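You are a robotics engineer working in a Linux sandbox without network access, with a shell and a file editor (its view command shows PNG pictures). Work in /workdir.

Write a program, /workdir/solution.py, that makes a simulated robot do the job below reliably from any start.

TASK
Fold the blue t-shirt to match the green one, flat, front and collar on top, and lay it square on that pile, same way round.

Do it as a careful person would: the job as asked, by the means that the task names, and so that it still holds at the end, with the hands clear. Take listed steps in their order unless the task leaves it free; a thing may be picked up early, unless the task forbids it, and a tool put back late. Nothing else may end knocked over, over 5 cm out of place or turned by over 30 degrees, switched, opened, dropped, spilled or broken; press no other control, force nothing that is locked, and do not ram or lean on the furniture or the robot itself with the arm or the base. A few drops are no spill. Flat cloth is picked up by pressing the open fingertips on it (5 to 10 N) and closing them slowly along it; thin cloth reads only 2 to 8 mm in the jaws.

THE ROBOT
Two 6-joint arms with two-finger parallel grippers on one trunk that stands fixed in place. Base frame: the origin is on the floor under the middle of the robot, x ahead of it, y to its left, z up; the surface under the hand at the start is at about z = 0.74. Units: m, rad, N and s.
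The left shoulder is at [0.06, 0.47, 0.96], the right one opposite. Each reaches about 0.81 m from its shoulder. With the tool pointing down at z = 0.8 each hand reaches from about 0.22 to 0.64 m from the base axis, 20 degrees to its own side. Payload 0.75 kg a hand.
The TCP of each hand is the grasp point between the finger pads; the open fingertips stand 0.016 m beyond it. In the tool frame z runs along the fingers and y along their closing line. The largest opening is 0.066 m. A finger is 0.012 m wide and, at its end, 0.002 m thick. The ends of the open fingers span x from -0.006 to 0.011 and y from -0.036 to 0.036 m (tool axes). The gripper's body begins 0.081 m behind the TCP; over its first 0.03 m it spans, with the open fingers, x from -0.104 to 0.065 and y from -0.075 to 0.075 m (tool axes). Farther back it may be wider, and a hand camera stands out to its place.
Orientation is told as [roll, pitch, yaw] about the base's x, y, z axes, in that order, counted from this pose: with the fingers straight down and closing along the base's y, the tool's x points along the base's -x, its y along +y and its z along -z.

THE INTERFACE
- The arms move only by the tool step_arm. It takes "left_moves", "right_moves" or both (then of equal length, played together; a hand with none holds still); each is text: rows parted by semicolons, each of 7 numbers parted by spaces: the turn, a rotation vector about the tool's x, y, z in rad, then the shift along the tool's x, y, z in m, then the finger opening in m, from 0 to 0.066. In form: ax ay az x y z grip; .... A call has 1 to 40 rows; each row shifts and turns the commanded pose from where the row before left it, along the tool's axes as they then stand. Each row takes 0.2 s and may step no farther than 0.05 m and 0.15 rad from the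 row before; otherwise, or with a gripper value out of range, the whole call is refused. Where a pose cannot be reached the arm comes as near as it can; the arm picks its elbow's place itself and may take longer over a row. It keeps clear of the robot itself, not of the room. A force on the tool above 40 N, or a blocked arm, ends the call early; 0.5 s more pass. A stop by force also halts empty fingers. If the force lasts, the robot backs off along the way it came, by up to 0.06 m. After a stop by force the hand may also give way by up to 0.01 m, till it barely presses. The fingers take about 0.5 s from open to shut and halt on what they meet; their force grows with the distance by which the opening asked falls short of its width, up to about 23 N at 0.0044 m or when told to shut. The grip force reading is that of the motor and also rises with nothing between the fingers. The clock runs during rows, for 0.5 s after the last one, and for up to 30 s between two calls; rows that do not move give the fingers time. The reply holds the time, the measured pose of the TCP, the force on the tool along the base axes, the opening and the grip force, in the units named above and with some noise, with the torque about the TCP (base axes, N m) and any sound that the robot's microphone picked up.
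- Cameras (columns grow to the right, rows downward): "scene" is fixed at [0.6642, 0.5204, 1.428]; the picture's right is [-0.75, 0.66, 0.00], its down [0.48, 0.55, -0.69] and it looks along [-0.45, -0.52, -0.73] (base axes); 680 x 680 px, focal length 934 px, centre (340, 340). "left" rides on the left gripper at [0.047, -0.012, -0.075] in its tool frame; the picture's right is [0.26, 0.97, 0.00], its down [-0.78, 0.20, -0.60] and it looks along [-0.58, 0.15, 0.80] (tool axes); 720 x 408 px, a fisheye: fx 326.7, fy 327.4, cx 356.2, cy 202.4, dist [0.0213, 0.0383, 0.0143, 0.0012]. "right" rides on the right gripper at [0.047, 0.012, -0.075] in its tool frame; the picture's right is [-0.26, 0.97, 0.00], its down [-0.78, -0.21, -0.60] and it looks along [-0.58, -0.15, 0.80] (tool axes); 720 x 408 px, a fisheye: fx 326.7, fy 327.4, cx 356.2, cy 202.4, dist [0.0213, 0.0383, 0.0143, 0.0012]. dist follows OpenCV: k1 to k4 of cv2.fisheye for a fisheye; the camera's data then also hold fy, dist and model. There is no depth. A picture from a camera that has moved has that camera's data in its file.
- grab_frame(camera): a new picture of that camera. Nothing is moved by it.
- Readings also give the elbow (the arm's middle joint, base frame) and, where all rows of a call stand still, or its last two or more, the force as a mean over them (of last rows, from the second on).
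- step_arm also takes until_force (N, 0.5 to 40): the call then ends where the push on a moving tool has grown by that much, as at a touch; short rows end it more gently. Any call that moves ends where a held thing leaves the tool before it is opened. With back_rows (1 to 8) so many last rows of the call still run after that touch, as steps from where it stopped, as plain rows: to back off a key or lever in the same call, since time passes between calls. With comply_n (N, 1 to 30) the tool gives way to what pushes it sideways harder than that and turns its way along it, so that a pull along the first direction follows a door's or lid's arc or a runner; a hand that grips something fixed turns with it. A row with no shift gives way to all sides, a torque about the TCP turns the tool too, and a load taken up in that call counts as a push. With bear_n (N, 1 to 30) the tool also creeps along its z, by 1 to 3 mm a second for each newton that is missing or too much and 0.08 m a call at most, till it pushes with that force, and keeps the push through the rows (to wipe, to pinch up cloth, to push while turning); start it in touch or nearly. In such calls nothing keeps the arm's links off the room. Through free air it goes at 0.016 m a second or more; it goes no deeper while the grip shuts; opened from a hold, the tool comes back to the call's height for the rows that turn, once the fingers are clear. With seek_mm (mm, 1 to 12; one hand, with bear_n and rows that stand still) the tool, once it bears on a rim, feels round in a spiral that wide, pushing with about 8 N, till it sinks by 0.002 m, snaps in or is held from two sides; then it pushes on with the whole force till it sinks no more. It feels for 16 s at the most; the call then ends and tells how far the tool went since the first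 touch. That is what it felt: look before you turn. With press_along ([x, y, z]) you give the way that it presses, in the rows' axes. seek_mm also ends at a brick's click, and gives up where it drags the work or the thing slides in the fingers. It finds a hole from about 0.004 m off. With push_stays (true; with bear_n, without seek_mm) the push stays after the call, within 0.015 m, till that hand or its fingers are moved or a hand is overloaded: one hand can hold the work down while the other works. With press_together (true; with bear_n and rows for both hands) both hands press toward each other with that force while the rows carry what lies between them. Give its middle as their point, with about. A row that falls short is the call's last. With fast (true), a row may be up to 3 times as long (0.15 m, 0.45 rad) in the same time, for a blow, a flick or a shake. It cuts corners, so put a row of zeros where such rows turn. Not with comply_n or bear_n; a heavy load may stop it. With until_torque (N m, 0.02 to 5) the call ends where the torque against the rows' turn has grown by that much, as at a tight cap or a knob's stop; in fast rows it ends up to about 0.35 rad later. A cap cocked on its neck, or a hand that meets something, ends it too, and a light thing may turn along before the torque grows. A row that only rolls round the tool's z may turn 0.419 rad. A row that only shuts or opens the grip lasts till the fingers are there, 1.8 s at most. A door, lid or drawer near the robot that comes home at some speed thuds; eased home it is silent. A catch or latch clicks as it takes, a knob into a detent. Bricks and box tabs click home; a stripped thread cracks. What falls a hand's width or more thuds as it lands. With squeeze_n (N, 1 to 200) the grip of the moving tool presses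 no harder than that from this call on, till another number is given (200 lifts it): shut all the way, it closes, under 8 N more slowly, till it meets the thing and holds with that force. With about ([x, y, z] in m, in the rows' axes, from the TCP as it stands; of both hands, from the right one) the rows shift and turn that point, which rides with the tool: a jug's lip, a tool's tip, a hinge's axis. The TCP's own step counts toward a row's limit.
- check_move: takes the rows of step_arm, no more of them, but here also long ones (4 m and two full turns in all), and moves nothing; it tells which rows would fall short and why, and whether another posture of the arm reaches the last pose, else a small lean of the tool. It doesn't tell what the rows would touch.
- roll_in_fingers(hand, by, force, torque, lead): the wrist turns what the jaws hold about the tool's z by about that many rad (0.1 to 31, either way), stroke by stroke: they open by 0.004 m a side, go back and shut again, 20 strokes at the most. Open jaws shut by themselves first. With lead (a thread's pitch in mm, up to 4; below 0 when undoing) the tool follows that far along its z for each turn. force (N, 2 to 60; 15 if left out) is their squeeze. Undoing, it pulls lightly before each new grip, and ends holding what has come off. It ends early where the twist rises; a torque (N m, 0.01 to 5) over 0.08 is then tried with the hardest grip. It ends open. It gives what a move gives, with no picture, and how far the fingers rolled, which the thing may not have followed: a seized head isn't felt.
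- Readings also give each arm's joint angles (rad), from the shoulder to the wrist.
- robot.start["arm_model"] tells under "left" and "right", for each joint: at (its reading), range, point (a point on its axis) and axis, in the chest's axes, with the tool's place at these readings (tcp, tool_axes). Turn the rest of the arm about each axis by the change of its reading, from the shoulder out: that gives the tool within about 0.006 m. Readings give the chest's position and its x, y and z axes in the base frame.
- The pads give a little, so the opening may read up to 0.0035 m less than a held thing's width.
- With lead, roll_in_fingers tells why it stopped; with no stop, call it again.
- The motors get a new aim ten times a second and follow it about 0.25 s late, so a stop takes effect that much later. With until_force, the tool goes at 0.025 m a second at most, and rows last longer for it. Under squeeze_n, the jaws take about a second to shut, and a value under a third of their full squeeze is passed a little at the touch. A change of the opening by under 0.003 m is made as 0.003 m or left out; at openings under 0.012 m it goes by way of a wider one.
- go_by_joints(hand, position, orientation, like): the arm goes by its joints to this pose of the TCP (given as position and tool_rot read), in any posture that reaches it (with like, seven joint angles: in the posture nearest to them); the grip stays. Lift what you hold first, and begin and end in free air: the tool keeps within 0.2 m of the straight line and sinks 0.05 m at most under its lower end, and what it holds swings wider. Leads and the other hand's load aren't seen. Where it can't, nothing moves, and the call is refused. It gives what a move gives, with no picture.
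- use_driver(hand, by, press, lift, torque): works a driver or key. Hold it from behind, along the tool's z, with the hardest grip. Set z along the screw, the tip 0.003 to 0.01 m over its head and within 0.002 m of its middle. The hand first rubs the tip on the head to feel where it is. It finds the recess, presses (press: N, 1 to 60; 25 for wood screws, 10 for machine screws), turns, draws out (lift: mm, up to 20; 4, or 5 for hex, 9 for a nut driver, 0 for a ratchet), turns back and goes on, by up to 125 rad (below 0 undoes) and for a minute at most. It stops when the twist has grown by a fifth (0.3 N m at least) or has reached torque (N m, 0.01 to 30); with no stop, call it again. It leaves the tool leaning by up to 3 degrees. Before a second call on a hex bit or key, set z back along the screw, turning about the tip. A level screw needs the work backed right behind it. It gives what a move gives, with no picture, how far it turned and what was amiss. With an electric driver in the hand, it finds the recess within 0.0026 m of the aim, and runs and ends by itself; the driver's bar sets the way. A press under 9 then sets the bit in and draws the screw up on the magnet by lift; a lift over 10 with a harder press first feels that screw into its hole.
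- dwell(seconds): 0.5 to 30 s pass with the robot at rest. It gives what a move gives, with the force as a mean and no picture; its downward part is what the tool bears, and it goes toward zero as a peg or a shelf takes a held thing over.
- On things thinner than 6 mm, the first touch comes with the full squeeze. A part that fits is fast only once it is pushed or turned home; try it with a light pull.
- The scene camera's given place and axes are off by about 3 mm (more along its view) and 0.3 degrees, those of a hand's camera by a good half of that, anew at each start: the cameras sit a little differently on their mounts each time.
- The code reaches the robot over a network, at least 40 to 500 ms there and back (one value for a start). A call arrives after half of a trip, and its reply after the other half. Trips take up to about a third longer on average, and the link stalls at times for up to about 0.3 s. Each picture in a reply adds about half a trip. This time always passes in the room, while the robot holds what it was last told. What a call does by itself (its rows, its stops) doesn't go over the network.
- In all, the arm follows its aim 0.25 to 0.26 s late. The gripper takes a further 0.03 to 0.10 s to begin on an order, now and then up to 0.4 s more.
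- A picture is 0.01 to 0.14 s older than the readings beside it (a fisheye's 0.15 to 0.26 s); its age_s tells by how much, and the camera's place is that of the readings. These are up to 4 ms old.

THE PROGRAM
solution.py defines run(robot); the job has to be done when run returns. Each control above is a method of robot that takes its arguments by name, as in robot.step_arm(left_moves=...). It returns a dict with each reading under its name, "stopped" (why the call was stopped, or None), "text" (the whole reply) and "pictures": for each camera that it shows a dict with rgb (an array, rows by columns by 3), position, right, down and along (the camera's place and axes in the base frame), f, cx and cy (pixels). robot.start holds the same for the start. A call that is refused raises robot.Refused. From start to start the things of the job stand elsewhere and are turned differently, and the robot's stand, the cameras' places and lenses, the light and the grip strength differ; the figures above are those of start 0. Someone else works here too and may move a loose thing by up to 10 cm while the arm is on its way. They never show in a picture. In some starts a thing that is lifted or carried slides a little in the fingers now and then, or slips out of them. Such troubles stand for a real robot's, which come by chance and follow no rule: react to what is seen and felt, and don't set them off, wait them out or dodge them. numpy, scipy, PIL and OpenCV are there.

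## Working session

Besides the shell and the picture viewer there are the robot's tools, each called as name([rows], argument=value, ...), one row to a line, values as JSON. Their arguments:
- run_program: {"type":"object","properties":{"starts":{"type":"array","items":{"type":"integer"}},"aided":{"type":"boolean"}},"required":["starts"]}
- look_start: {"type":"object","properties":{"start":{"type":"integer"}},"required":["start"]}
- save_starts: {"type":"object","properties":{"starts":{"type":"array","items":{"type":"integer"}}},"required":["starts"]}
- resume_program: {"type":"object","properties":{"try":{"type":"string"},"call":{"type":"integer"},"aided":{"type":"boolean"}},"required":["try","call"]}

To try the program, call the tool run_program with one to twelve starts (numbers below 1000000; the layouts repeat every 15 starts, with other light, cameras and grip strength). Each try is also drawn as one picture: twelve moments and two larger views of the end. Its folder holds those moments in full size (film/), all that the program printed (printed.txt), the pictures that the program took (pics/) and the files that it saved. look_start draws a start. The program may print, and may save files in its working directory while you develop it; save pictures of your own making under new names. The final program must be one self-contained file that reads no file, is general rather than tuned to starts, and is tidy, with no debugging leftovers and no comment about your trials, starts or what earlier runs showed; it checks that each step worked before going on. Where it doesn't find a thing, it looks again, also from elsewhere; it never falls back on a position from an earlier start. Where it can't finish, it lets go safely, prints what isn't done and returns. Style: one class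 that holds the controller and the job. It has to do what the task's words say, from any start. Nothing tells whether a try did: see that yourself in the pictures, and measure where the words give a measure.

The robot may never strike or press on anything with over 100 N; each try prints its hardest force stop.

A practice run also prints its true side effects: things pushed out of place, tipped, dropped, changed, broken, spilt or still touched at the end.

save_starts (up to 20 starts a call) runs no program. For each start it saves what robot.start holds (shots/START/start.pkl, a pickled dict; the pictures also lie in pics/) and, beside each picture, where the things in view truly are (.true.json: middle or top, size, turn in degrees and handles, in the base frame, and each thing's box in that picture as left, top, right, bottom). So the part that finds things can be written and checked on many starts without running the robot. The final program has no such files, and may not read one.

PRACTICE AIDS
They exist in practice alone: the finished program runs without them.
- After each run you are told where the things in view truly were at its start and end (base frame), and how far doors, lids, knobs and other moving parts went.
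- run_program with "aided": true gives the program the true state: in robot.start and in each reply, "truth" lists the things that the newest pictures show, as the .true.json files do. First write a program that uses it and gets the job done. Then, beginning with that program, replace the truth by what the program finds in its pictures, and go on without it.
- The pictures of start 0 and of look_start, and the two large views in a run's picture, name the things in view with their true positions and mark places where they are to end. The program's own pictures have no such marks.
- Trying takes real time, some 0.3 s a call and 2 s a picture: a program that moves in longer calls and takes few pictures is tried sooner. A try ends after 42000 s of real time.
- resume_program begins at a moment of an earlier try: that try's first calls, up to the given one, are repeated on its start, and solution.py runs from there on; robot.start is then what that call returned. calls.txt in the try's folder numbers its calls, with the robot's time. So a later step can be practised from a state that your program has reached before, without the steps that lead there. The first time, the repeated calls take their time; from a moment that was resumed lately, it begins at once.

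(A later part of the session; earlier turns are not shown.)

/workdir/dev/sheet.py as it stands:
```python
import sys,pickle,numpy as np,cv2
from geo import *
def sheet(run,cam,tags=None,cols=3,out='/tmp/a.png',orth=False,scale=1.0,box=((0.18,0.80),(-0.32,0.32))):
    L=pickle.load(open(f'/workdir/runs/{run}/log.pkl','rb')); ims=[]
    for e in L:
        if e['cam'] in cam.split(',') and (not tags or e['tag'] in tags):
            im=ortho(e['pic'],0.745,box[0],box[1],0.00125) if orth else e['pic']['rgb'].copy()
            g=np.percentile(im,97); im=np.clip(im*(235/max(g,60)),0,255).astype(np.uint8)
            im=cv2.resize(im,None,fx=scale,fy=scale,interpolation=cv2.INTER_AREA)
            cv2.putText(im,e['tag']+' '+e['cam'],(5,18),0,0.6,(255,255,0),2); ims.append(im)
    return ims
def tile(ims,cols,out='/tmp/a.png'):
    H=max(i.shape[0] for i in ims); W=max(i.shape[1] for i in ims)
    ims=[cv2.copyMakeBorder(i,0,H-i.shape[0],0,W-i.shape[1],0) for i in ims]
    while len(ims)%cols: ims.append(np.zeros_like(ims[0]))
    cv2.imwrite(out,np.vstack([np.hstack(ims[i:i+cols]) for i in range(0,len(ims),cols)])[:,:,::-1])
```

View /tmp/a.png

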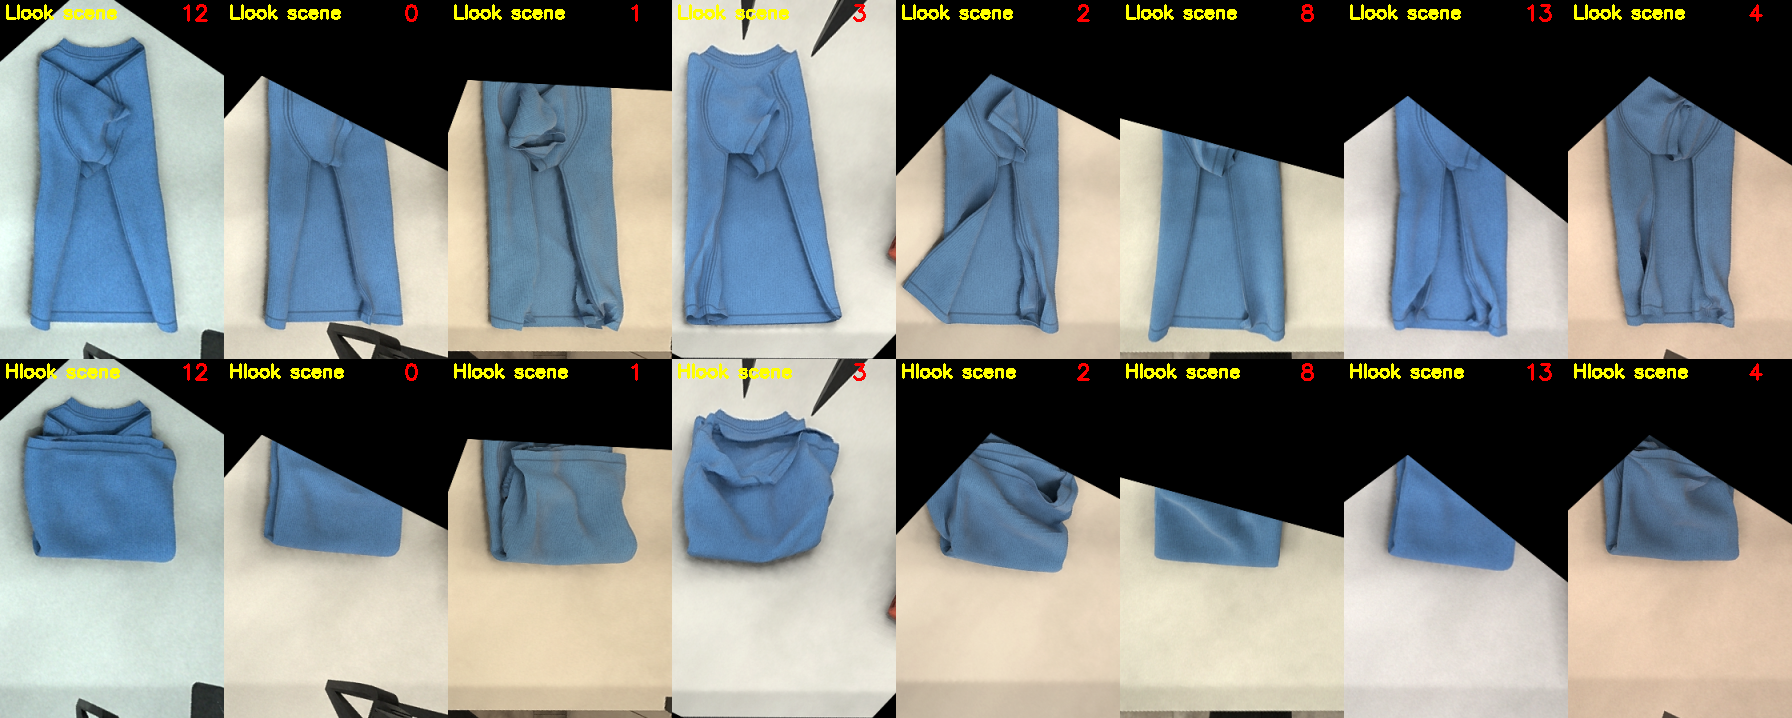

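View /tmp/b.png

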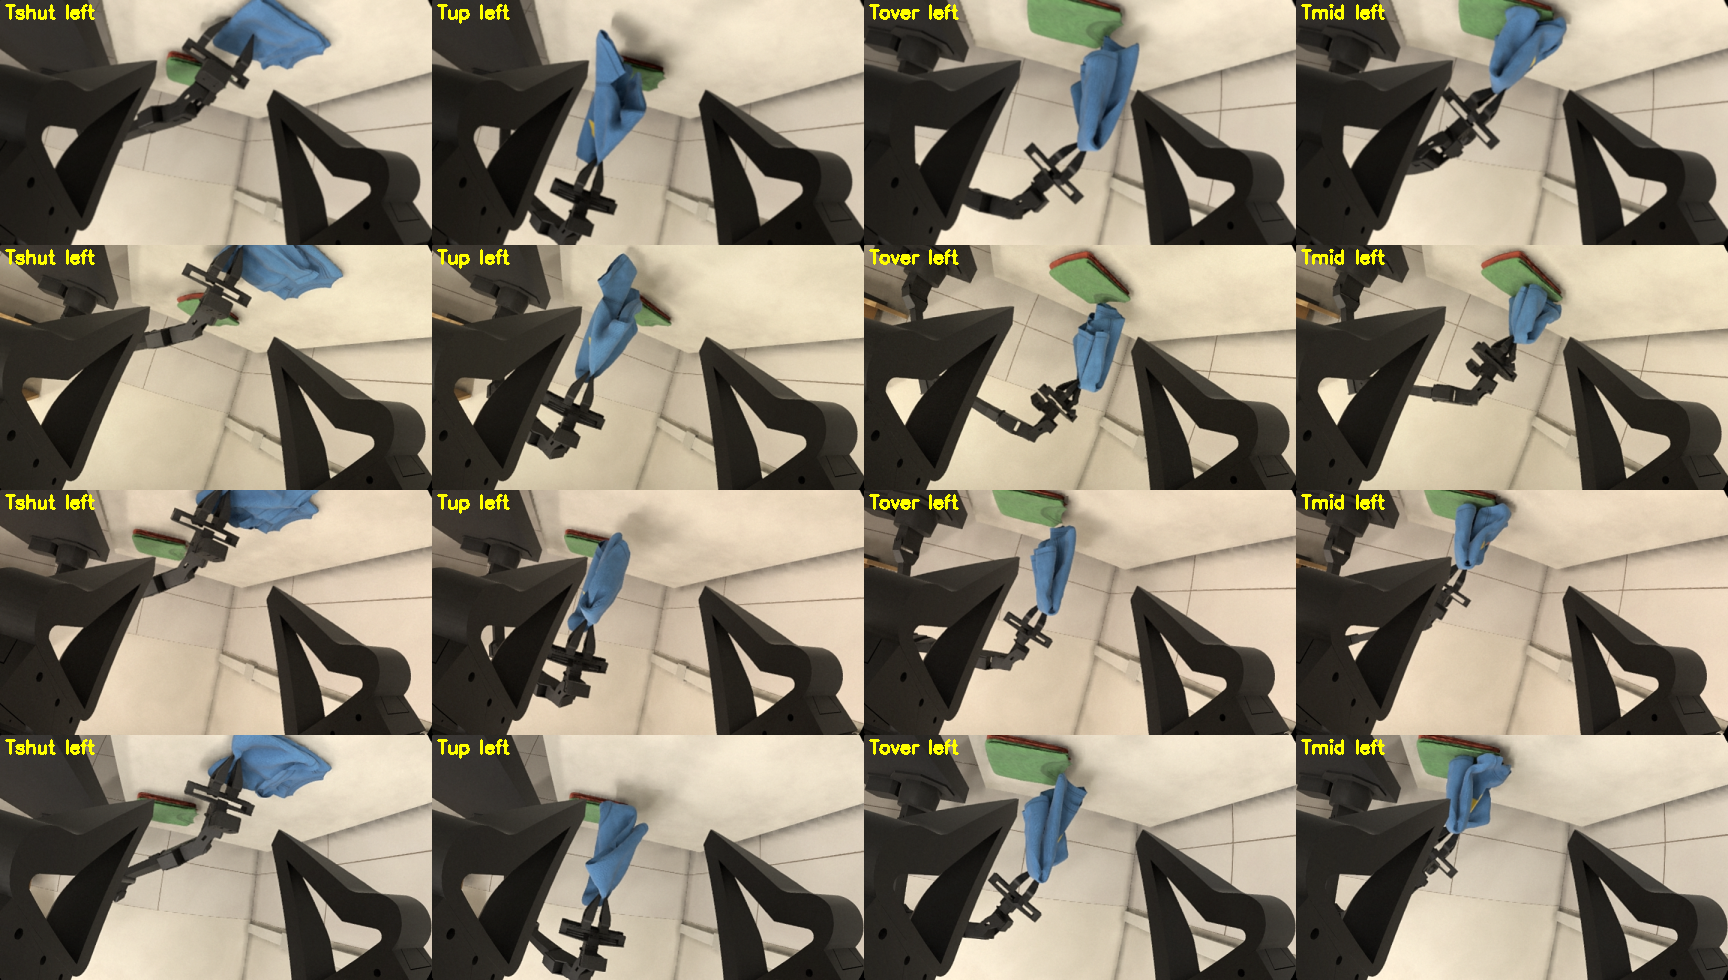

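```bash
cd /workdir/dev; python3 -c "
from sheet import *
ims=[]
for s,c,p in [(12,'left','R'),(12,'right','L'),(2,'right','L'),(1,'left','R'),(12,'left','L'),(1,'left','L')]:
    for i in sheet(f'004_start{s}',c,[p+'press',p+'shut',p+'down']):
        j=i[0:250,170:560].copy(); cv2.putText(j,f'{s} {p} {c}',(5,240),0,0.6,(255,0,0),2); ims.append(j)
tile(ims,3)
"; for s in 12 2; do grep -E '^(R|L)(press|shut|drag|down)|truth (R|L)(shut|drag|down|look)|^pre|truth pre' ../runs/004_start$s/log.txt | cut -c1-175; done
```

```text
Rpress   t=3.2 w=24 l tip=[0.296, -0.069, 0.743] err=[5, -2, 14] rerr=[-0.6, -0.6, 0.3] F=[-2.9, 5.2, 11.0] o=0.0361 g=0.2 
Rpress   t=3.2 w=24 r tip=[0.63, -0.119, 0.742] err=[1, 4, 13] rerr=[0.6, -0.1, 0.1] F=[-7.6, -5.0, 6.3] o=0.0359 g=0.1 
Rshut    t=9.5 w=282 l tip=[0.298, -0.071, 0.743] err=[7, -4, 14] rerr=[-0.9, -0.9, 0.2] F=[0.22, 1.26, 12.23] o=0.0 g=22.5 
Rshut    t=9.5 w=282 r tip=[0.632, -0.117, 0.742] err=[3, 6, 13] rerr=[1.1, -0.7, -0.0] F=[-4.5, -2.54, 4.81] o=0.0025 g=8.6 
  truth Rshut [[0.291, -0.079, 0.741], [0.247, 0.234, 0.742], [0.575, 0.358, 0.742], [0.637, -0.12, 0.743]] neck [0.694, 0.118, 0.742] top 0.758 c [[0.646, -0.116, 0.747], [0.
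Rdrag    t=12.5 w=380 l tip=[0.28, -0.138, 0.765] err=[1, 8, -17] rerr=[2.3, 0.3, 0.3] F=[-2.4, 3.2, -2.0] o=0.0 g=22.2 
Rdrag    t=12.5 w=380 r tip=[0.576, -0.244, 0.809] err=[-4, 3, -18] rerr=[0.0, 1.5, 0.2] F=[3.7, 1.8, -1.7] o=0.0025 g=8.7 
  truth Rdrag [[0.268, -0.141, 0.742], [0.312, 0.18, 0.742], [0.669, 0.208, 0.742], [0.577, -0.254, 0.807]] neck [0.708, -0.057, 0.742] top 0.826 c [[0.669, 0.208, 0.742], [0.
Rdown    t=15.9 w=510 l tip=[0.29, -0.043, 0.747] err=[1, 1, -3] rerr=[0.5, -0.3, 0.1] F=[2.4, -4.4, 0.4] o=0.0 g=22.7 
Rdown    t=15.9 w=510 r tip=[0.606, 0.006, 0.76] err=[-1, -1, 4] rerr=[-0.2, 0.7, -0.2] F=[-6.2, -5.8, 2.8] o=0.0025 g=7.9 
  truth Rdown [[0.277, -0.067, 0.748], [0.312, 0.18, 0.742], [0.669, 0.208, 0.742], [0.6, 0.003, 0.767]] neck [0.708, -0.056, 0.742] top 0.776 c [[0.669, 0.208, 0.742], [0.312
  truth Rlook [[0.277, -0.067, 0.748], [0.312, 0.18, 0.742], [0.669, 0.208, 0.742], [0.597, 0.01, 0.77]] neck [0.708, -0.056, 0.742] top 0.775 c [[0.669, 0.208, 0.742], [0.312
Lpress   t=24.5 w=755 l tip=[0.654, 0.202, 0.744] err=[4, -3, 15] rerr=[-0.8, -0.7, 0.1] F=[-8.4, 4.4, 9.3] o=0.0361 g=0.0 
Lpress   t=24.5 w=755 r tip=[0.309, 0.169, 0.739] err=[4, 1, 10] rerr=[0.1, -0.8, 0.0] F=[-3.6, -8.7, 4.9] o=0.0357 g=0.5 
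Lshut    t=26.6 w=849 l tip=[0.654, 0.2, 0.744] err=[4, -5, 15] rerr=[-1.0, -0.9, 0.1] F=[-6.3, 2.77, 9.14] o=0.0019 g=30.2 
Lshut    t=26.6 w=849 r tip=[0.309, 0.171, 0.739] err=[4, 3, 10] rerr=[0.4, -0.7, -0.0] F=[-2.49, -8.7, 3.99] o=0.0 g=23.6 
  truth Lshut [[0.276, -0.043, 0.747], [0.299, 0.192, 0.741], [0.671, 0.205, 0.75], [0.59, 0.058, 0.772]] neck [0.702, -0.021, 0.742] top 0.772 c [[0.671, 0.205, 0.75], [0.299
Ldrag    t=29.4 w=954 l tip=[0.599, 0.265, 0.771] err=[-5, -1, -21] rerr=[0.3, 1.4, -0.5] F=[9.5, -4.8, -2.2] o=0.0019 g=30.0 
Ldrag    t=29.4 w=954 r tip=[0.294, 0.176, 0.759] err=[1, -8, -23] rerr=[-2.3, 0.4, -0.0] F=[-0.6, -1.9, -3.1] o=0.0 g=23.4 
  truth Ldrag [[0.285, -0.049, 0.747], [0.285, 0.199, 0.742], [0.613, 0.274, 0.767], [0.585, 0.097, 0.772]] neck [0.709, 0.039, 0.742] top 0.779 c [[0.726, -0.015, 0.742], [0.
Ldown    t=33.0 w=1068 l tip=[0.604, 0.0, 0.756] err=[-1, 3, 0] rerr=[0.6, 0.4, -0.1] F=[-6.7, 6.9, 2.1] o=0.0019 g=30.3 
Ldown    t=33.0 w=1068 r tip=[0.295, 0.086, 0.759] err=[2, 5, 9] rerr=[1.1, -0.9, 0.1] F=[-0.3, -1.1, 0.4] o=0.0 g=23.5 
  truth Ldown [[0.285, -0.049, 0.747], [0.282, 0.128, 0.747], [0.615, 0.002, 0.769], [0.585, 0.054, 0.756]] neck [0.709, 0.039, 0.742] top 0.773 c [[0.727, -0.014, 0.742], [0.
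  truth Llook [[0.285, -0.049, 0.747], [0.282, 0.128, 0.747], [0.618, 0.012, 0.763], [0.585, 0.065, 0.762]] neck [0.709, 0.04, 0.742] top 0.773 c [[0.725, -0.014, 0.742], [0.6
pre0     t=2.7 w=16 l tip=[0.524, 0.2, 0.74] err=[2, 1, 10] rerr=[0.1, -0.4, 0.1] F=[-4.6, 2.8, 8.5] o=0.0 g=20.8 
pre0     t=2.7 w=16 r tip=[0.457, -0.005, 0.742] err=[3, 4, 12] rerr=[0.6, -0.7, -0.4] F=[-6.4, -7.3, 8.3] o=0.0 g=20.0 
pre1     t=4.4 w=93 l tip=[0.492, 0.119, 0.74] err=[4, 3, 6] rerr=[0.1, -0.6, -0.1] F=[-6.5, 5.8, 2.0] o=0.0 g=20.7 
pre1     t=4.4 w=93 r tip=[0.473, -0.091, 0.742] err=[2, 12, 8] rerr=[1.7, -1.1, 0.2] F=[5.2, 6.5, 9.6] o=0.0 g=19.7 
  truth pre1 [[0.273, -0.127, 0.742], [0.311, 0.203, 0.742], [0.639, 0.259, 0.743], [0.61, -0.242, 0.741]] neck [0.716, 0.003, 0.742] top 0.754 c [[0.639, 0.259, 0.743], [0.31
  truth pre2 [[0.271, -0.136, 0.742], [0.304, 0.194, 0.742], [0.639, 0.255, 0.742], [0.612, -0.248, 0.741]] neck [0.713, -0.001, 0.742] top 0.751 c [[0.639, 0.255, 0.742], [0.
pre (array([0.28, 0.02]), np.float64(-0.06981317007977318)) (array([0.28350991, 0.02928132]), np.float64(-0.07038880795335543))
Rpress   t=9.5 w=186 l tip=[0.279, -0.134, 0.74] err=[4, -2, 11] rerr=[-0.2, -1.1, -0.0] F=[-2.6, 8.6, 7.7] o=0.0363 g=0.1 
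Rpress   t=9.5 w=186 r tip=[0.606, -0.239, 0.741] err=[3, 7, 12] rerr=[0.9, -0.6, 0.1] F=[-0.4, -0.1, 6.7] o=0.0355 g=0.1 
Rshut    t=15.8 w=411 l tip=[0.282, -0.135, 0.739] err=[7, -3, 10] rerr=[-0.3, -1.3, 0.2] F=[-2.48, 8.33, 6.93] o=0.0011 g=26.9 
Rshut    t=15.8 w=411 r tip=[0.606, -0.237, 0.742] err=[3, 10, 13] rerr=[1.2, -0.7, 0.2] F=[-0.26, 1.26, 9.95] o=0.0037 g=4.5 
  truth Rshut [[0.274, -0.14, 0.744], [0.28, 0.173, 0.742], [0.625, 0.241, 0.742], [0.61, -0.234, 0.745]] neck [0.701, -0.014, 0.742] top 0.754 c [[0.625, 0.241, 0.742], [0.28
Rdrag    t=18.3 w=533 l tip=[0.277, -0.138, 0.756] err=[2, 11, -26] rerr=[3.1, 0.2, 0.1] F=[2.0, -5.7, -3.1] o=0.0011 g=27.1 
Rdrag    t=18.3 w=533 r tip=[0.576, -0.252, 0.808] err=[-5, 0, -19] rerr=[-0.1, 1.8, -0.0] F=[5.6, 2.2, -2.4] o=0.0033 g=3.6 
  truth Rdrag [[0.263, -0.138, 0.755], [0.291, 0.172, 0.742], [0.644, 0.215, 0.742], [0.581, -0.25, 0.811]] neck [0.698, -0.047, 0.742] top 0.82 c [[0.644, 0.215, 0.742], [0.2
Rdown    t=21.9 w=734 l tip=[0.286, -0.037, 0.739] err=[0, 3, -11] rerr=[1.2, -0.4, -0.1] F=[2.2, -10.2, 3.0] o=0.0011 g=27.0 
Rdown    t=21.9 w=734 r tip=[0.607, 0.009, 0.758] err=[-2, -2, 2] rerr=[-0.4, 0.7, 0.1] F=[-6.9, -5.7, 2.6] o=0.0033 g=3.3 
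  truth Rdown [[0.271, -0.042, 0.744], [0.291, 0.172, 0.742], [0.644, 0.215, 0.742], [0.609, 0.01, 0.769]] neck [0.698, -0.047, 0.742] top 0.772 c [[0.644, 0.215, 0.742], [0.2
  truth Rlook [[0.27, -0.045, 0.753], [0.292, 0.173, 0.742], [0.644, 0.214, 0.742], [0.608, 0.027, 0.76]] neck [0.697, -0.048, 0.742] top 0.77 c [[0.644, 0.214, 0.742], [0.292
Lpress   t=30.3 w=922 l tip=[0.589, 0.198, 0.741] err=[1, 0, 12] rerr=[-0.1, -0.3, -0.1] F=[-7.3, 3.4, 7.4] o=0.0363 g=1.5 
Lpress   t=30.3 w=922 r tip=[0.286, 0.168, 0.744] err=[4, 3, 15] rerr=[0.5, -1.1, 0.3] F=[-2.8, -8.7, 7.1] o=0.0363 g=0.4 
Lshut    t=31.9 w=987 l tip=[0.591, 0.195, 0.741] err=[3, -3, 12] rerr=[-0.7, -1.0, -0.1] F=[-1.24, 0.16, 10.16] o=0.003 g=26.7 
Lshut    t=31.9 w=987 r tip=[0.289, 0.168, 0.744] err=[6, 4, 15] rerr=[0.8, -1.1, 0.1] F=[-2.07, -9.65, 7.27] o=0.0 g=20.8 
  truth Lshut [[0.261, -0.036, 0.753], [0.282, 0.188, 0.742], [0.635, 0.225, 0.747], [0.597, 0.041, 0.758]] neck [0.688, -0.033, 0.742] top 0.77 c [[0.635, 0.225, 0.747], [0.2
Ldrag    t=34.1 w=1068 l tip=[0.576, 0.24, 0.773] err=[-2, -1, -19] rerr=[0.5, 1.5, -0.6] F=[8.7, -4.2, -2.8] o=0.003 g=27.2 
Ldrag    t=34.1 w=1068 r tip=[0.291, 0.171, 0.757] err=[1, -7, -25] rerr=[-2.3, 0.5, -0.2] F=[3.6, 10.0, -2.9] o=0.0 g=20.5 
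  truth Ldrag [[0.277, -0.028, 0.753], [0.273, 0.197, 0.742], [0.615, 0.275, 0.767], [0.6, 0.088, 0.758]] neck [0.699, 0.026, 0.742] top 0.786 c [[0.695, -0.056, 0.744], [0.61
Ldown    t=37.6 w=1177 l tip=[0.579, 0.007, 0.76] err=[1, 2, 4] rerr=[0.4, -0.1, 0.1] F=[-1.4, 1.1, 1.6] o=0.003 g=26.8 
Ldown    t=37.6 w=1177 r tip=[0.292, 0.073, 0.758] err=[3, 4, 8] rerr=[1.0, -0.8, 0.1] F=[-0.6, -1.2, 1.4] o=0.0 g=21.5 
  truth Ldown [[0.277, -0.027, 0.753], [0.33, 0.176, 0.743], [0.61, 0.055, 0.769], [0.598, 0.083, 0.758]] neck [0.699, 0.026, 0.742] top 0.773 c [[0.696, -0.056, 0.744], [0.69
  truth Llook [[0.277, -0.027, 0.753], [0.33, 0.177, 0.744], [0.608, 0.057, 0.773], [0.599, 0.086, 0.755]] neck [0.699, 0.026, 0.742] top 0.773 c [[0.696, -0.056, 0.744], [0.6
```

View /tmp/a.png

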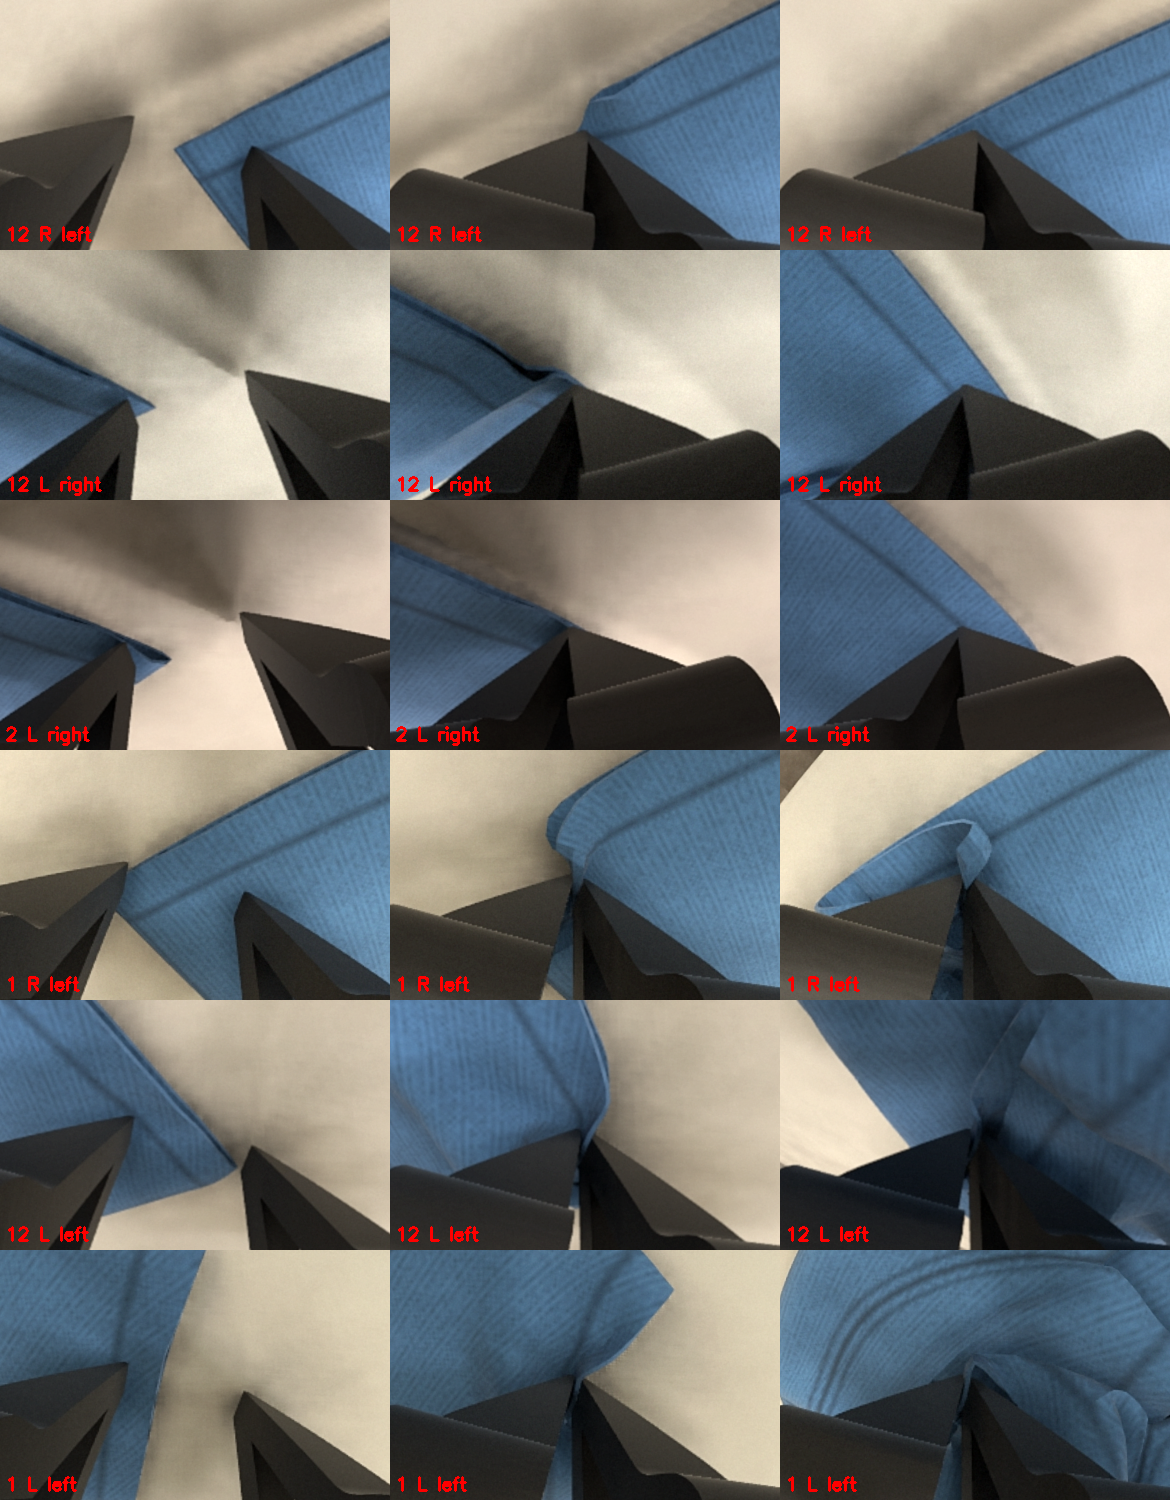

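```bash
cd /workdir; ls; ls runs dev; cat dev/base3.py; cat dev/e3.py
```

```text
dev
pics
runs
shots
solution.py
start0
dev:
base.py
base2.py
base3.py
e1.py
e2.py
e3.py
fake.py
geo.py
log.pkl
log.txt
sheet.py

runs:
002_start12
003_start0
003_start12
003_start6
004_start0
004_start1
004_start12
004_start13
004_start2
004_start3
004_start4
004_start8
import numpy as np, cv2, pickle, time
from scipy.spatial.transform import Rotation as Rot
R0=np.diag([-1.,1.,-1.]); HANDS=('left','right'); TIP=0.016; ZT=0.740
SH={'left':np.array([0.06,0.47,0.96]),'right':np.array([0.06,-0.47,0.96])}
rad=np.radians
def rpyR(rpy): return Rot.from_euler('xyz',rpy).as_matrix()@R0
def toolR(yaw=0,tilt=0,toward=0):
    ax=np.array([np.sin(toward),-np.cos(toward),0])
    return Rot.from_rotvec(ax*tilt).as_matrix()@Rot.from_euler('z',yaw).as_matrix()@R0
def span(h,tip,R): return np.linalg.norm(tip-R[:,2]*0.216-SH[h])
def leanR(h,R,tip,lim=0.575,maxt=52):
    d=tip-SH[h]; a=np.arctan2(d[1],d[0]); ax=np.array([np.sin(a),-np.cos(a),0])
    for t in np.arange(0,70,0.5):
        Q=Rot.from_rotvec(ax*rad(t)).as_matrix()@R
        if span(h,tip,Q)<=lim or -Q[2,2]<np.cos(rad(maxt)): break
    return Q
def graspR(h,tip,yaw0,lim=0.578,wy=1.0):
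    best=None
    for dy in range(-90,91,5):
        for t in range(0,46):
            y=yaw0+rad(dy); R=toolR(y,rad(t),y); e=max(0,span(h,tip,R)-lim)
            c=wy*dy*dy+2*t*t+e*1e6
            if best is None or c<best[0]: best=(c,y,rad(t))
            if e==0: break
    return best[1],best[2]
def P3(p,z): return np.array([p[0],p[1],z],float)
def dirs(a): return np.array([np.cos(a),np.sin(a)]),np.array([-np.sin(a),np.cos(a)])
LOG=open('log.txt','w')
def print(*a,**k): LOG.write(' '.join(str(x) for x in a)+'\n'); LOG.flush()
class Base:
    """poses are (fingertip point, R, grip)"""
    def __init__(s,robot):
        s.r=robot; s.last=robot.start; s.log=[]; s.t0=time.time(); s.T={}; s.note(robot.start)
        s.cmd={h:(*s.pose(h),s.last[h+'_opening']) for h in HANDS}
    def note(s,r):
        for o in r.get('truth') or []: s.T[o['name'].split()[-2]]=o
    def pose(s,h):
        R=rpyR(s.last[h+'_tool_rot']); return np.array(s.last[h+'_position'],float)+R[:,2]*TIP,R
    def show(s,tag,hands=HANDS):
        l=s.last
        for h in hands:
            p,R=s.pose(h); c=s.cmd[h]
            print(f"{tag:8s} t={l['time_s']} w={time.time()-s.t0:.0f} {h[0]} tip={np.round(p,3).tolist()} err={np.round((p-c[0])*1000).astype(int).tolist()} rerr={np.round(np.degrees(Rot.from_matrix(R@c[1].T).as_rotvec()),1).tolist()} F={l.get(h+'_mean force',l[h+'_ft_force'])} o={l[h+'_opening']} g={l[h+'_grasp_force']} {l['stopped'] or ''}",flush=True)
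        extra=[x for x in l['text'].split('\n') if x and not x.startswith(('left_','right_','time_s','chest','left joints','right joints'))]
        if extra: print('   ',extra)
    def rows(s,h,way):
        p,R,_=s.cmd[h]; p=p-R[:,2]*TIP; out=[]
        for q,Q,g in way:
            q=q-Q[:,2]*TIP
            out.append(' '.join(f'{v:.5f}' for v in [*Rot.from_matrix(R.T@Q).as_rotvec(),*(R.T@(q-p)),g])); p,R=q,Q
        return ';'.join(out)
    def play(s,ways,**kw):
        n=len(next(iter(ways.values())))
        for i in range(0,n,40):
            a={h+'_moves':s.rows(h,w[i:i+40]) for h,w in ways.items()}
            s.last=s.r.step_arm(**a,**kw)
            for h,w in ways.items():
                s.cmd[h]=w[i:i+40][-1]
                if s.last['stopped'] or h+' hand out of reach' in s.last['text']:
                    s.show('SHORT',[h]); s.cmd[h]=(*s.pose(h),s.cmd[h][2])
        return s.last
    def through(s,keys,**kw):
        """keys: list of (dict hand->(tip,R,grip), step)"""
        hands=[h for h in HANDS if any(h in k for k,_ in keys)]
        cur={h:s.cmd[h] for h in hands}; ways={h:[] for h in hands}
        for k,step in keys:
            goal={}
            for h in hands:
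                g=k.get(h,cur[h]); goal[h]=tuple(np.array(a,float) if a is not None else b for a,b in zip(g,cur[h]))
            n=1
            if step>=1: n=int(step)
            for h in hands:
                n=max(n,int(np.ceil(np.linalg.norm(goal[h][0]-cur[h][0])/min(step,0.046)-1e-6)),int(np.ceil(Rot.from_matrix(cur[h][1].T@goal[h][1]).magnitude()/0.145)))
            for h in hands:
                p,R,g=cur[h]; q,Q,G=goal[h]; w=Rot.from_matrix(R.T@Q).as_rotvec()
                ways[h]+=[(p+(q-p)*i/n,R@Rot.from_rotvec(w*i/n).as_matrix(),float(g+(G-g)*i/n)) for i in range(1,n+1)]
            cur=goal
        return s.play(ways,**kw)
    def snap(s,cams,tag=''):
        for cam in cams.split():
            r=s.r.grab_frame(camera=cam); p=r['pictures'][cam]; s.note(r)
            s.log.append(dict(tag=tag,cam=cam,pic=p,read={k:v for k,v in r.items() if k!='pictures'},last={k:v for k,v in s.last.items() if k!='pictures'}))
        b=s.T.get('blue')
        if b: print('  truth',tag,b['own_corners'],'neck',b['neck'],'top',b['top_z'],'c',b['corners'])
        s.save()
    def save(s): pickle.dump(s.log,open('log.pkl','wb'))
    def pinch(s,G,depth=0.011,tag='',two=False):
        """G: hand->(xy,R,opening)"""
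        s.through([({h:(P3(g[0],ZT+0.08),g[1],g[2]) for h,g in G.items()},0.046),({h:(P3(g[0],ZT+0.01),None,None) for h,g in G.items()},0.035),({h:(P3(g[0],ZT-depth),None,None) for h,g in G.items()},0.012)])
        s.show(tag+'press',G); s.snap(' '.join(G),tag+'press')
        ks=[({h:(None,None,0.0) for h in G},1)]
        if two: ks.insert(0,({h:(None,None,0.016) for h in G},1))
        s.through(ks)
        s.show(tag+'shut',G); s.snap(' '.join(G),tag+'shut')
def shirt_pose(b):
    c=np.array(b.T['blue']['own_corners'])[:,:2]; h=(c[0]+c[1])/2; d=np.array(b.T['blue']['neck'])[:2]-h
    a=np.arctan2(d[1],d[0]); return h-0.004*dirs(a)[0],a
def at(pose,u,v): U,V=dirs(pose[1]); return pose[0]+u*U+v*V
def side_fold(b,side,pose,goal,tag,V):
    A=V['A']; own,other=('left','right') if side>0 else ('right','left'); w=0.036; D=V['D']
    if side>0 and V['cuff']: I={own:(0.2935+0.5*0.025,side*(0.2335-0.866*0.025))}; y0={own:30*side}
    else: I={own:(0.340-0.26*D,side*(0.258-0.966*D))}; y0={own:-15*side}
    I[other]=(0.707*D,side*(0.1665-0.707*D)); y0[other]=45*side
    G={}; Y={}
    for h in HANDS:
        p=at(pose,*I[h]); yaw=pose[1]+rad(y0[h])
        for _ in range(2):
            xy=p+side*dirs(yaw)[1]*(w/2+0.001); yaw,t=graspR(h,P3(xy,ZT),pose[1]+rad(y0[h]),wy=0.5)
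        G[h]=(xy,toolR(yaw,t,yaw),w); Y[h]=yaw; print(tag,h,xy,np.degrees([yaw-pose[1],t]))
    b.pinch(G,tag=tag,two=V['two'])
    def key(ps,f):
        k={}
        for h in HANDS:
            u,v,z=f(h); tip=P3(at(ps,u,v),ZT+z); k[h]=(tip,leanR(h,toolR(Y[h]+ps[1]-pose[1]),tip),None)
        return k
    d={h:abs(I[h][1])-A for h in HANDS}
    hz={own:0.07 if side<0 else 0.035,other:0.025}; sh={own:0.02 if side<0 else 0.007,other:0.006}
    now=(pose[0]+side*dirs(pose[1])[1]*0.014,pose[1]); ks=[]
    for f in (0.15,0.5,1):
        ps=(now[0]+(goal[0]-now[0])*f,now[1]+(goal[1]-now[1])*f)
        ks.append((key(ps,lambda h:(I[h][0],side*(A+d[h]-sh[h]),hz[h]*min(1,0.5+f)+0.017)),0.03))
    b.through(ks); b.show(tag+'drag'); b.snap('scene',tag+'drag')
    ks=[]
    for f,sag in ((0.45,0.02),(0,0.02),(-0.5,0.008),(-1,0)):
        ks.append((key(goal,lambda h:(I[h][0],side*(A+d[h]*f),max(hz[h]*(f>0),d[h]*(1-abs(f))*0.85)+sag+(f<0)*(0.016 if h==own else 0.010))),0.03))
    b.through(ks); b.show(tag+'down'); b.snap('scene left right',tag+'down')
    b.through([({h:(None,None,0.03) for h in HANDS},1),({h:(b.cmd[h][0]+[0,0,0.06],None,None) for h in HANDS},0.03),(LOOK,0.046)])
    b.show(tag+'look'); b.snap('scene left right',tag+'look')
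def near_edge(b):
    c=np.array(b.T['blue']['corners'])[:,:2]; n=np.array(b.T['blue']['neck'])[:2]
    c=c[np.argsort(-np.linalg.norm(c-n,axis=1))[:2]]; c=c[np.argsort(-c[:,1])]; m=c.mean(0)
    return m,np.arctan2(*(n-m)[::-1]),np.linalg.norm(c[0]-c[1]),np.linalg.norm(n-m)
def hem_fold(b,V):
    m,a,W,L=near_edge(b); print('strip',m,np.degrees(a),W,L); n=np.array(b.T['blue']['neck'])[:2]
    pose=(n-0.439*dirs(a)[0],a); w=0.04; S={'left':1,'right':-1}; v=V['hv']; u0=V['hu']
    G={h:(at(pose,u0-w/2,S[h]*v),toolR(a-S[h]*rad(90),rad(24),a-S[h]*rad(90)),w) for h in HANDS}
    b.pinch(G,tag='H',two=V['two'])
    pose=(at(pose,-w/2+0.003,0),a); uf=0.2125; d=uf-u0; ks=[]
    for f,sag in ((0.75,0.02),(0.4,0.02),(0,0.02),(-0.4,0.01),(-0.8,0),(-1,0)):
        k={}
        for h in HANDS:
            tip=P3(at(pose,uf-d*f,S[h]*v),ZT+d*(1-abs(f))*0.85+sag+(0.035*min(1,-f*2) if f<0 else 0.01))
            y=a-S[h]*rad(90-V['hy']*(1-f)/2); k[h]=(tip,leanR(h,toolR(y,rad(24),y),tip),None)
        ks.append((k,0.035))
    b.through(ks[:3]); b.show('Htop'); b.snap('scene','Htop')
    b.through(ks[3:]); b.show('Hdown'); b.snap('scene left right','Hdown')
    b.through([({h:(None,None,0.035) for h in HANDS},1),({h:(b.cmd[h][0]+[0,0,0.07],None,None) for h in HANDS},0.03),(LOOK,0.046)])
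    b.show('Hlook'); b.snap('scene left right','Hlook')
def transfer(b,V):
    m,a,W,L=near_edge(b); print('packet',m,np.degrees(a),W,L); h='right'; w=V['tw']
    pose=(m,a); xy=at(pose,w/2-0.010,0); y=a+rad(90)
    for t in range(0,45):
        R=Rot.from_rotvec(np.r_[-dirs(a)[1],0]*rad(V['tt'])).as_matrix()@toolR(y,rad(t),y)
        if span(h,P3(xy,ZT),R)<0.575: break
    b.through([({'left':(np.array([0.42,0.25,1.0]),toolR(rad(-80),rad(45),rad(-80)),0.066),h:(P3(xy,0.86),leanR(h,R,P3(xy,0.86)),w)},0.046)])
    b.pinch({h:(xy,R,w)},tag='T',depth=0.011-w/2*np.sin(rad(V['tt'])),two=V['two']); b.snap('left scene','Tshut')
    g=b.T['green']; pa=rad(g['yaw']+90); pile=(np.array(g['centre'][:2])-0.1145*dirs(pa)[0],pa); top=0.782
    t1=P3(xy+[0.0,-0.01],ZT+0.10); t2=np.array([0.44,-0.10,1.055])
    b.through([({h:(t1,leanR(h,toolR(y),t1),None)},0.03),({h:(t2,leanR(h,toolR(y),t2),None)},0.035)]); b.show('Tup',[h]); b.snap('scene left right','Tup')
    def K(u,z,tilt,yaw=pa-rad(90)):
        tip=P3(at(pile,u,0),top+z); return {h:(tip,leanR(h,toolR(yaw,rad(tilt),pa),tip,maxt=65),None)}
    first=K(V['u0'],0.255,V['tilt']); mid=(t2+first[h][0])/2; mid[2]=1.055
    b.through([({h:(mid,leanR(h,toolR((y+pa-rad(90))/2),mid),None)},0.04),(first,0.04),({'left':(np.array([0.46,0.05,1.02]),toolR(rad(-80),rad(50),rad(-80)),0.066)},0.046)])
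    b.show('Tover'); b.snap('scene left right','Tover')
    b.through([(K(V['u0']*0.75,0.15,V['tilt']),0.025)]); b.snap('scene left','Tmid')
    b.through([(K(0.075,0.075,V['tilt']),0.025),(K(0.025,0.02,V['tilt']),0.02)]); b.show('Tdown',[h]); b.snap('scene left right','Tdown')
    p,R,_=b.cmd[h]
    b.through([({h:(None,None,0.04)},1),({h:(p-R[:,2]*0.05+[0,0,0.01],None,None)},0.02),({h:(p-R[:,2]*0.05+[0,0,0.10],None,None)},0.04),({h:(P3(at(pile,0.12,0),1.03),toolR(pa,rad(5),pa),0.066)},0.046)])
    b.show('Tend',[h]); b.snap('scene left right','Tend'); print(b.T)
LOOK={'left':(np.array([0.40,0.17,1.0]),toolR(rad(-20)),0.066),'right':(np.array([0.40,-0.13,1.0]),toolR(rad(20)),0.066)}
BASE=dict(A=0.091,D=0.03,cuff=False,two=False,hv=0.068,hu=0.03,hy=0,tw=0.055,tt=0,u0=0.2,tilt=35,pre=False)
VARS={0.2262:{}, 0.3821:dict(two=True,tw=0.066,tt=12), 0.2256:dict(cuff=True,tw=0.045,tilt=20), 0.3554:dict(pre=True,hy=35,tw=0.055,tt=20,tilt=45),
      0.2633:dict(pre=True,cuff=True,D=0.025,hy=35,u0=0.24,tilt=20), 0.245:dict(pre=True,two=True,hu=0.036), 0.4006:dict(pre=True,D=0.036,tw=0.066,u0=0.16,tilt=45), 0.3826:dict(A=0.087,hv=0.06,tt=12)}
def run(robot):
    b=Base(robot); b.show('start'); V={**BASE,**VARS[robot.start['left_position'][1]]}; print(V)
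    pose=shirt_pose(b)
    if V['pre']:
        g=b.T['green']; ymax=g['centre'][1]+0.095*abs(np.sin(rad(g['yaw'])))+0.115*abs(np.cos(rad(g['yaw'])))
        goal=(np.array([0.28,max(0.02,ymax+0.02+0.26+0.024)]),rad(-4)); M={'left':(0.2,0.11),'right':(0.2,-0.11)}
        def k(ps,z): return {h:(P3(at(ps,*M[h]),ZT+z),leanR(h,toolR(rad(-50 if h=='left' else 50)),P3(at(ps,*M[h]),ZT+z)),0.0) for h in HANDS}
        b.through([(k(pose,0.06),0.046),(k(pose,-0.010),0.025)]); b.show('pre0')
        b.through([(k(goal,-0.006),0.02)]); b.show('pre1'); b.snap('scene','pre1')
        b.through([(k(goal,0.08),0.04)]); b.snap('scene','pre2'); pose=shirt_pose(b); print('pre',goal,pose)
    side_fold(b,-1,pose,(np.array([0.272,-0.005]),rad(-6)),'R',V)
    c=np.array(b.T['blue']['own_corners'])[:,:2]; n=np.array(b.T['blue']['neck'])[:2]
    a=np.arctan2(*(n-c[1])[::-1])+np.arctan2(0.1665,0.435); pose=(n-0.439*dirs(a)[0],a); print('pose',pose[0],np.degrees(a))
    side_fold(b,1,pose,(np.array([0.272,max(0.02,pose[0][1]+0.025)]),rad(0)),'L',V)
    hem_fold(b,V); transfer(b,V)
```

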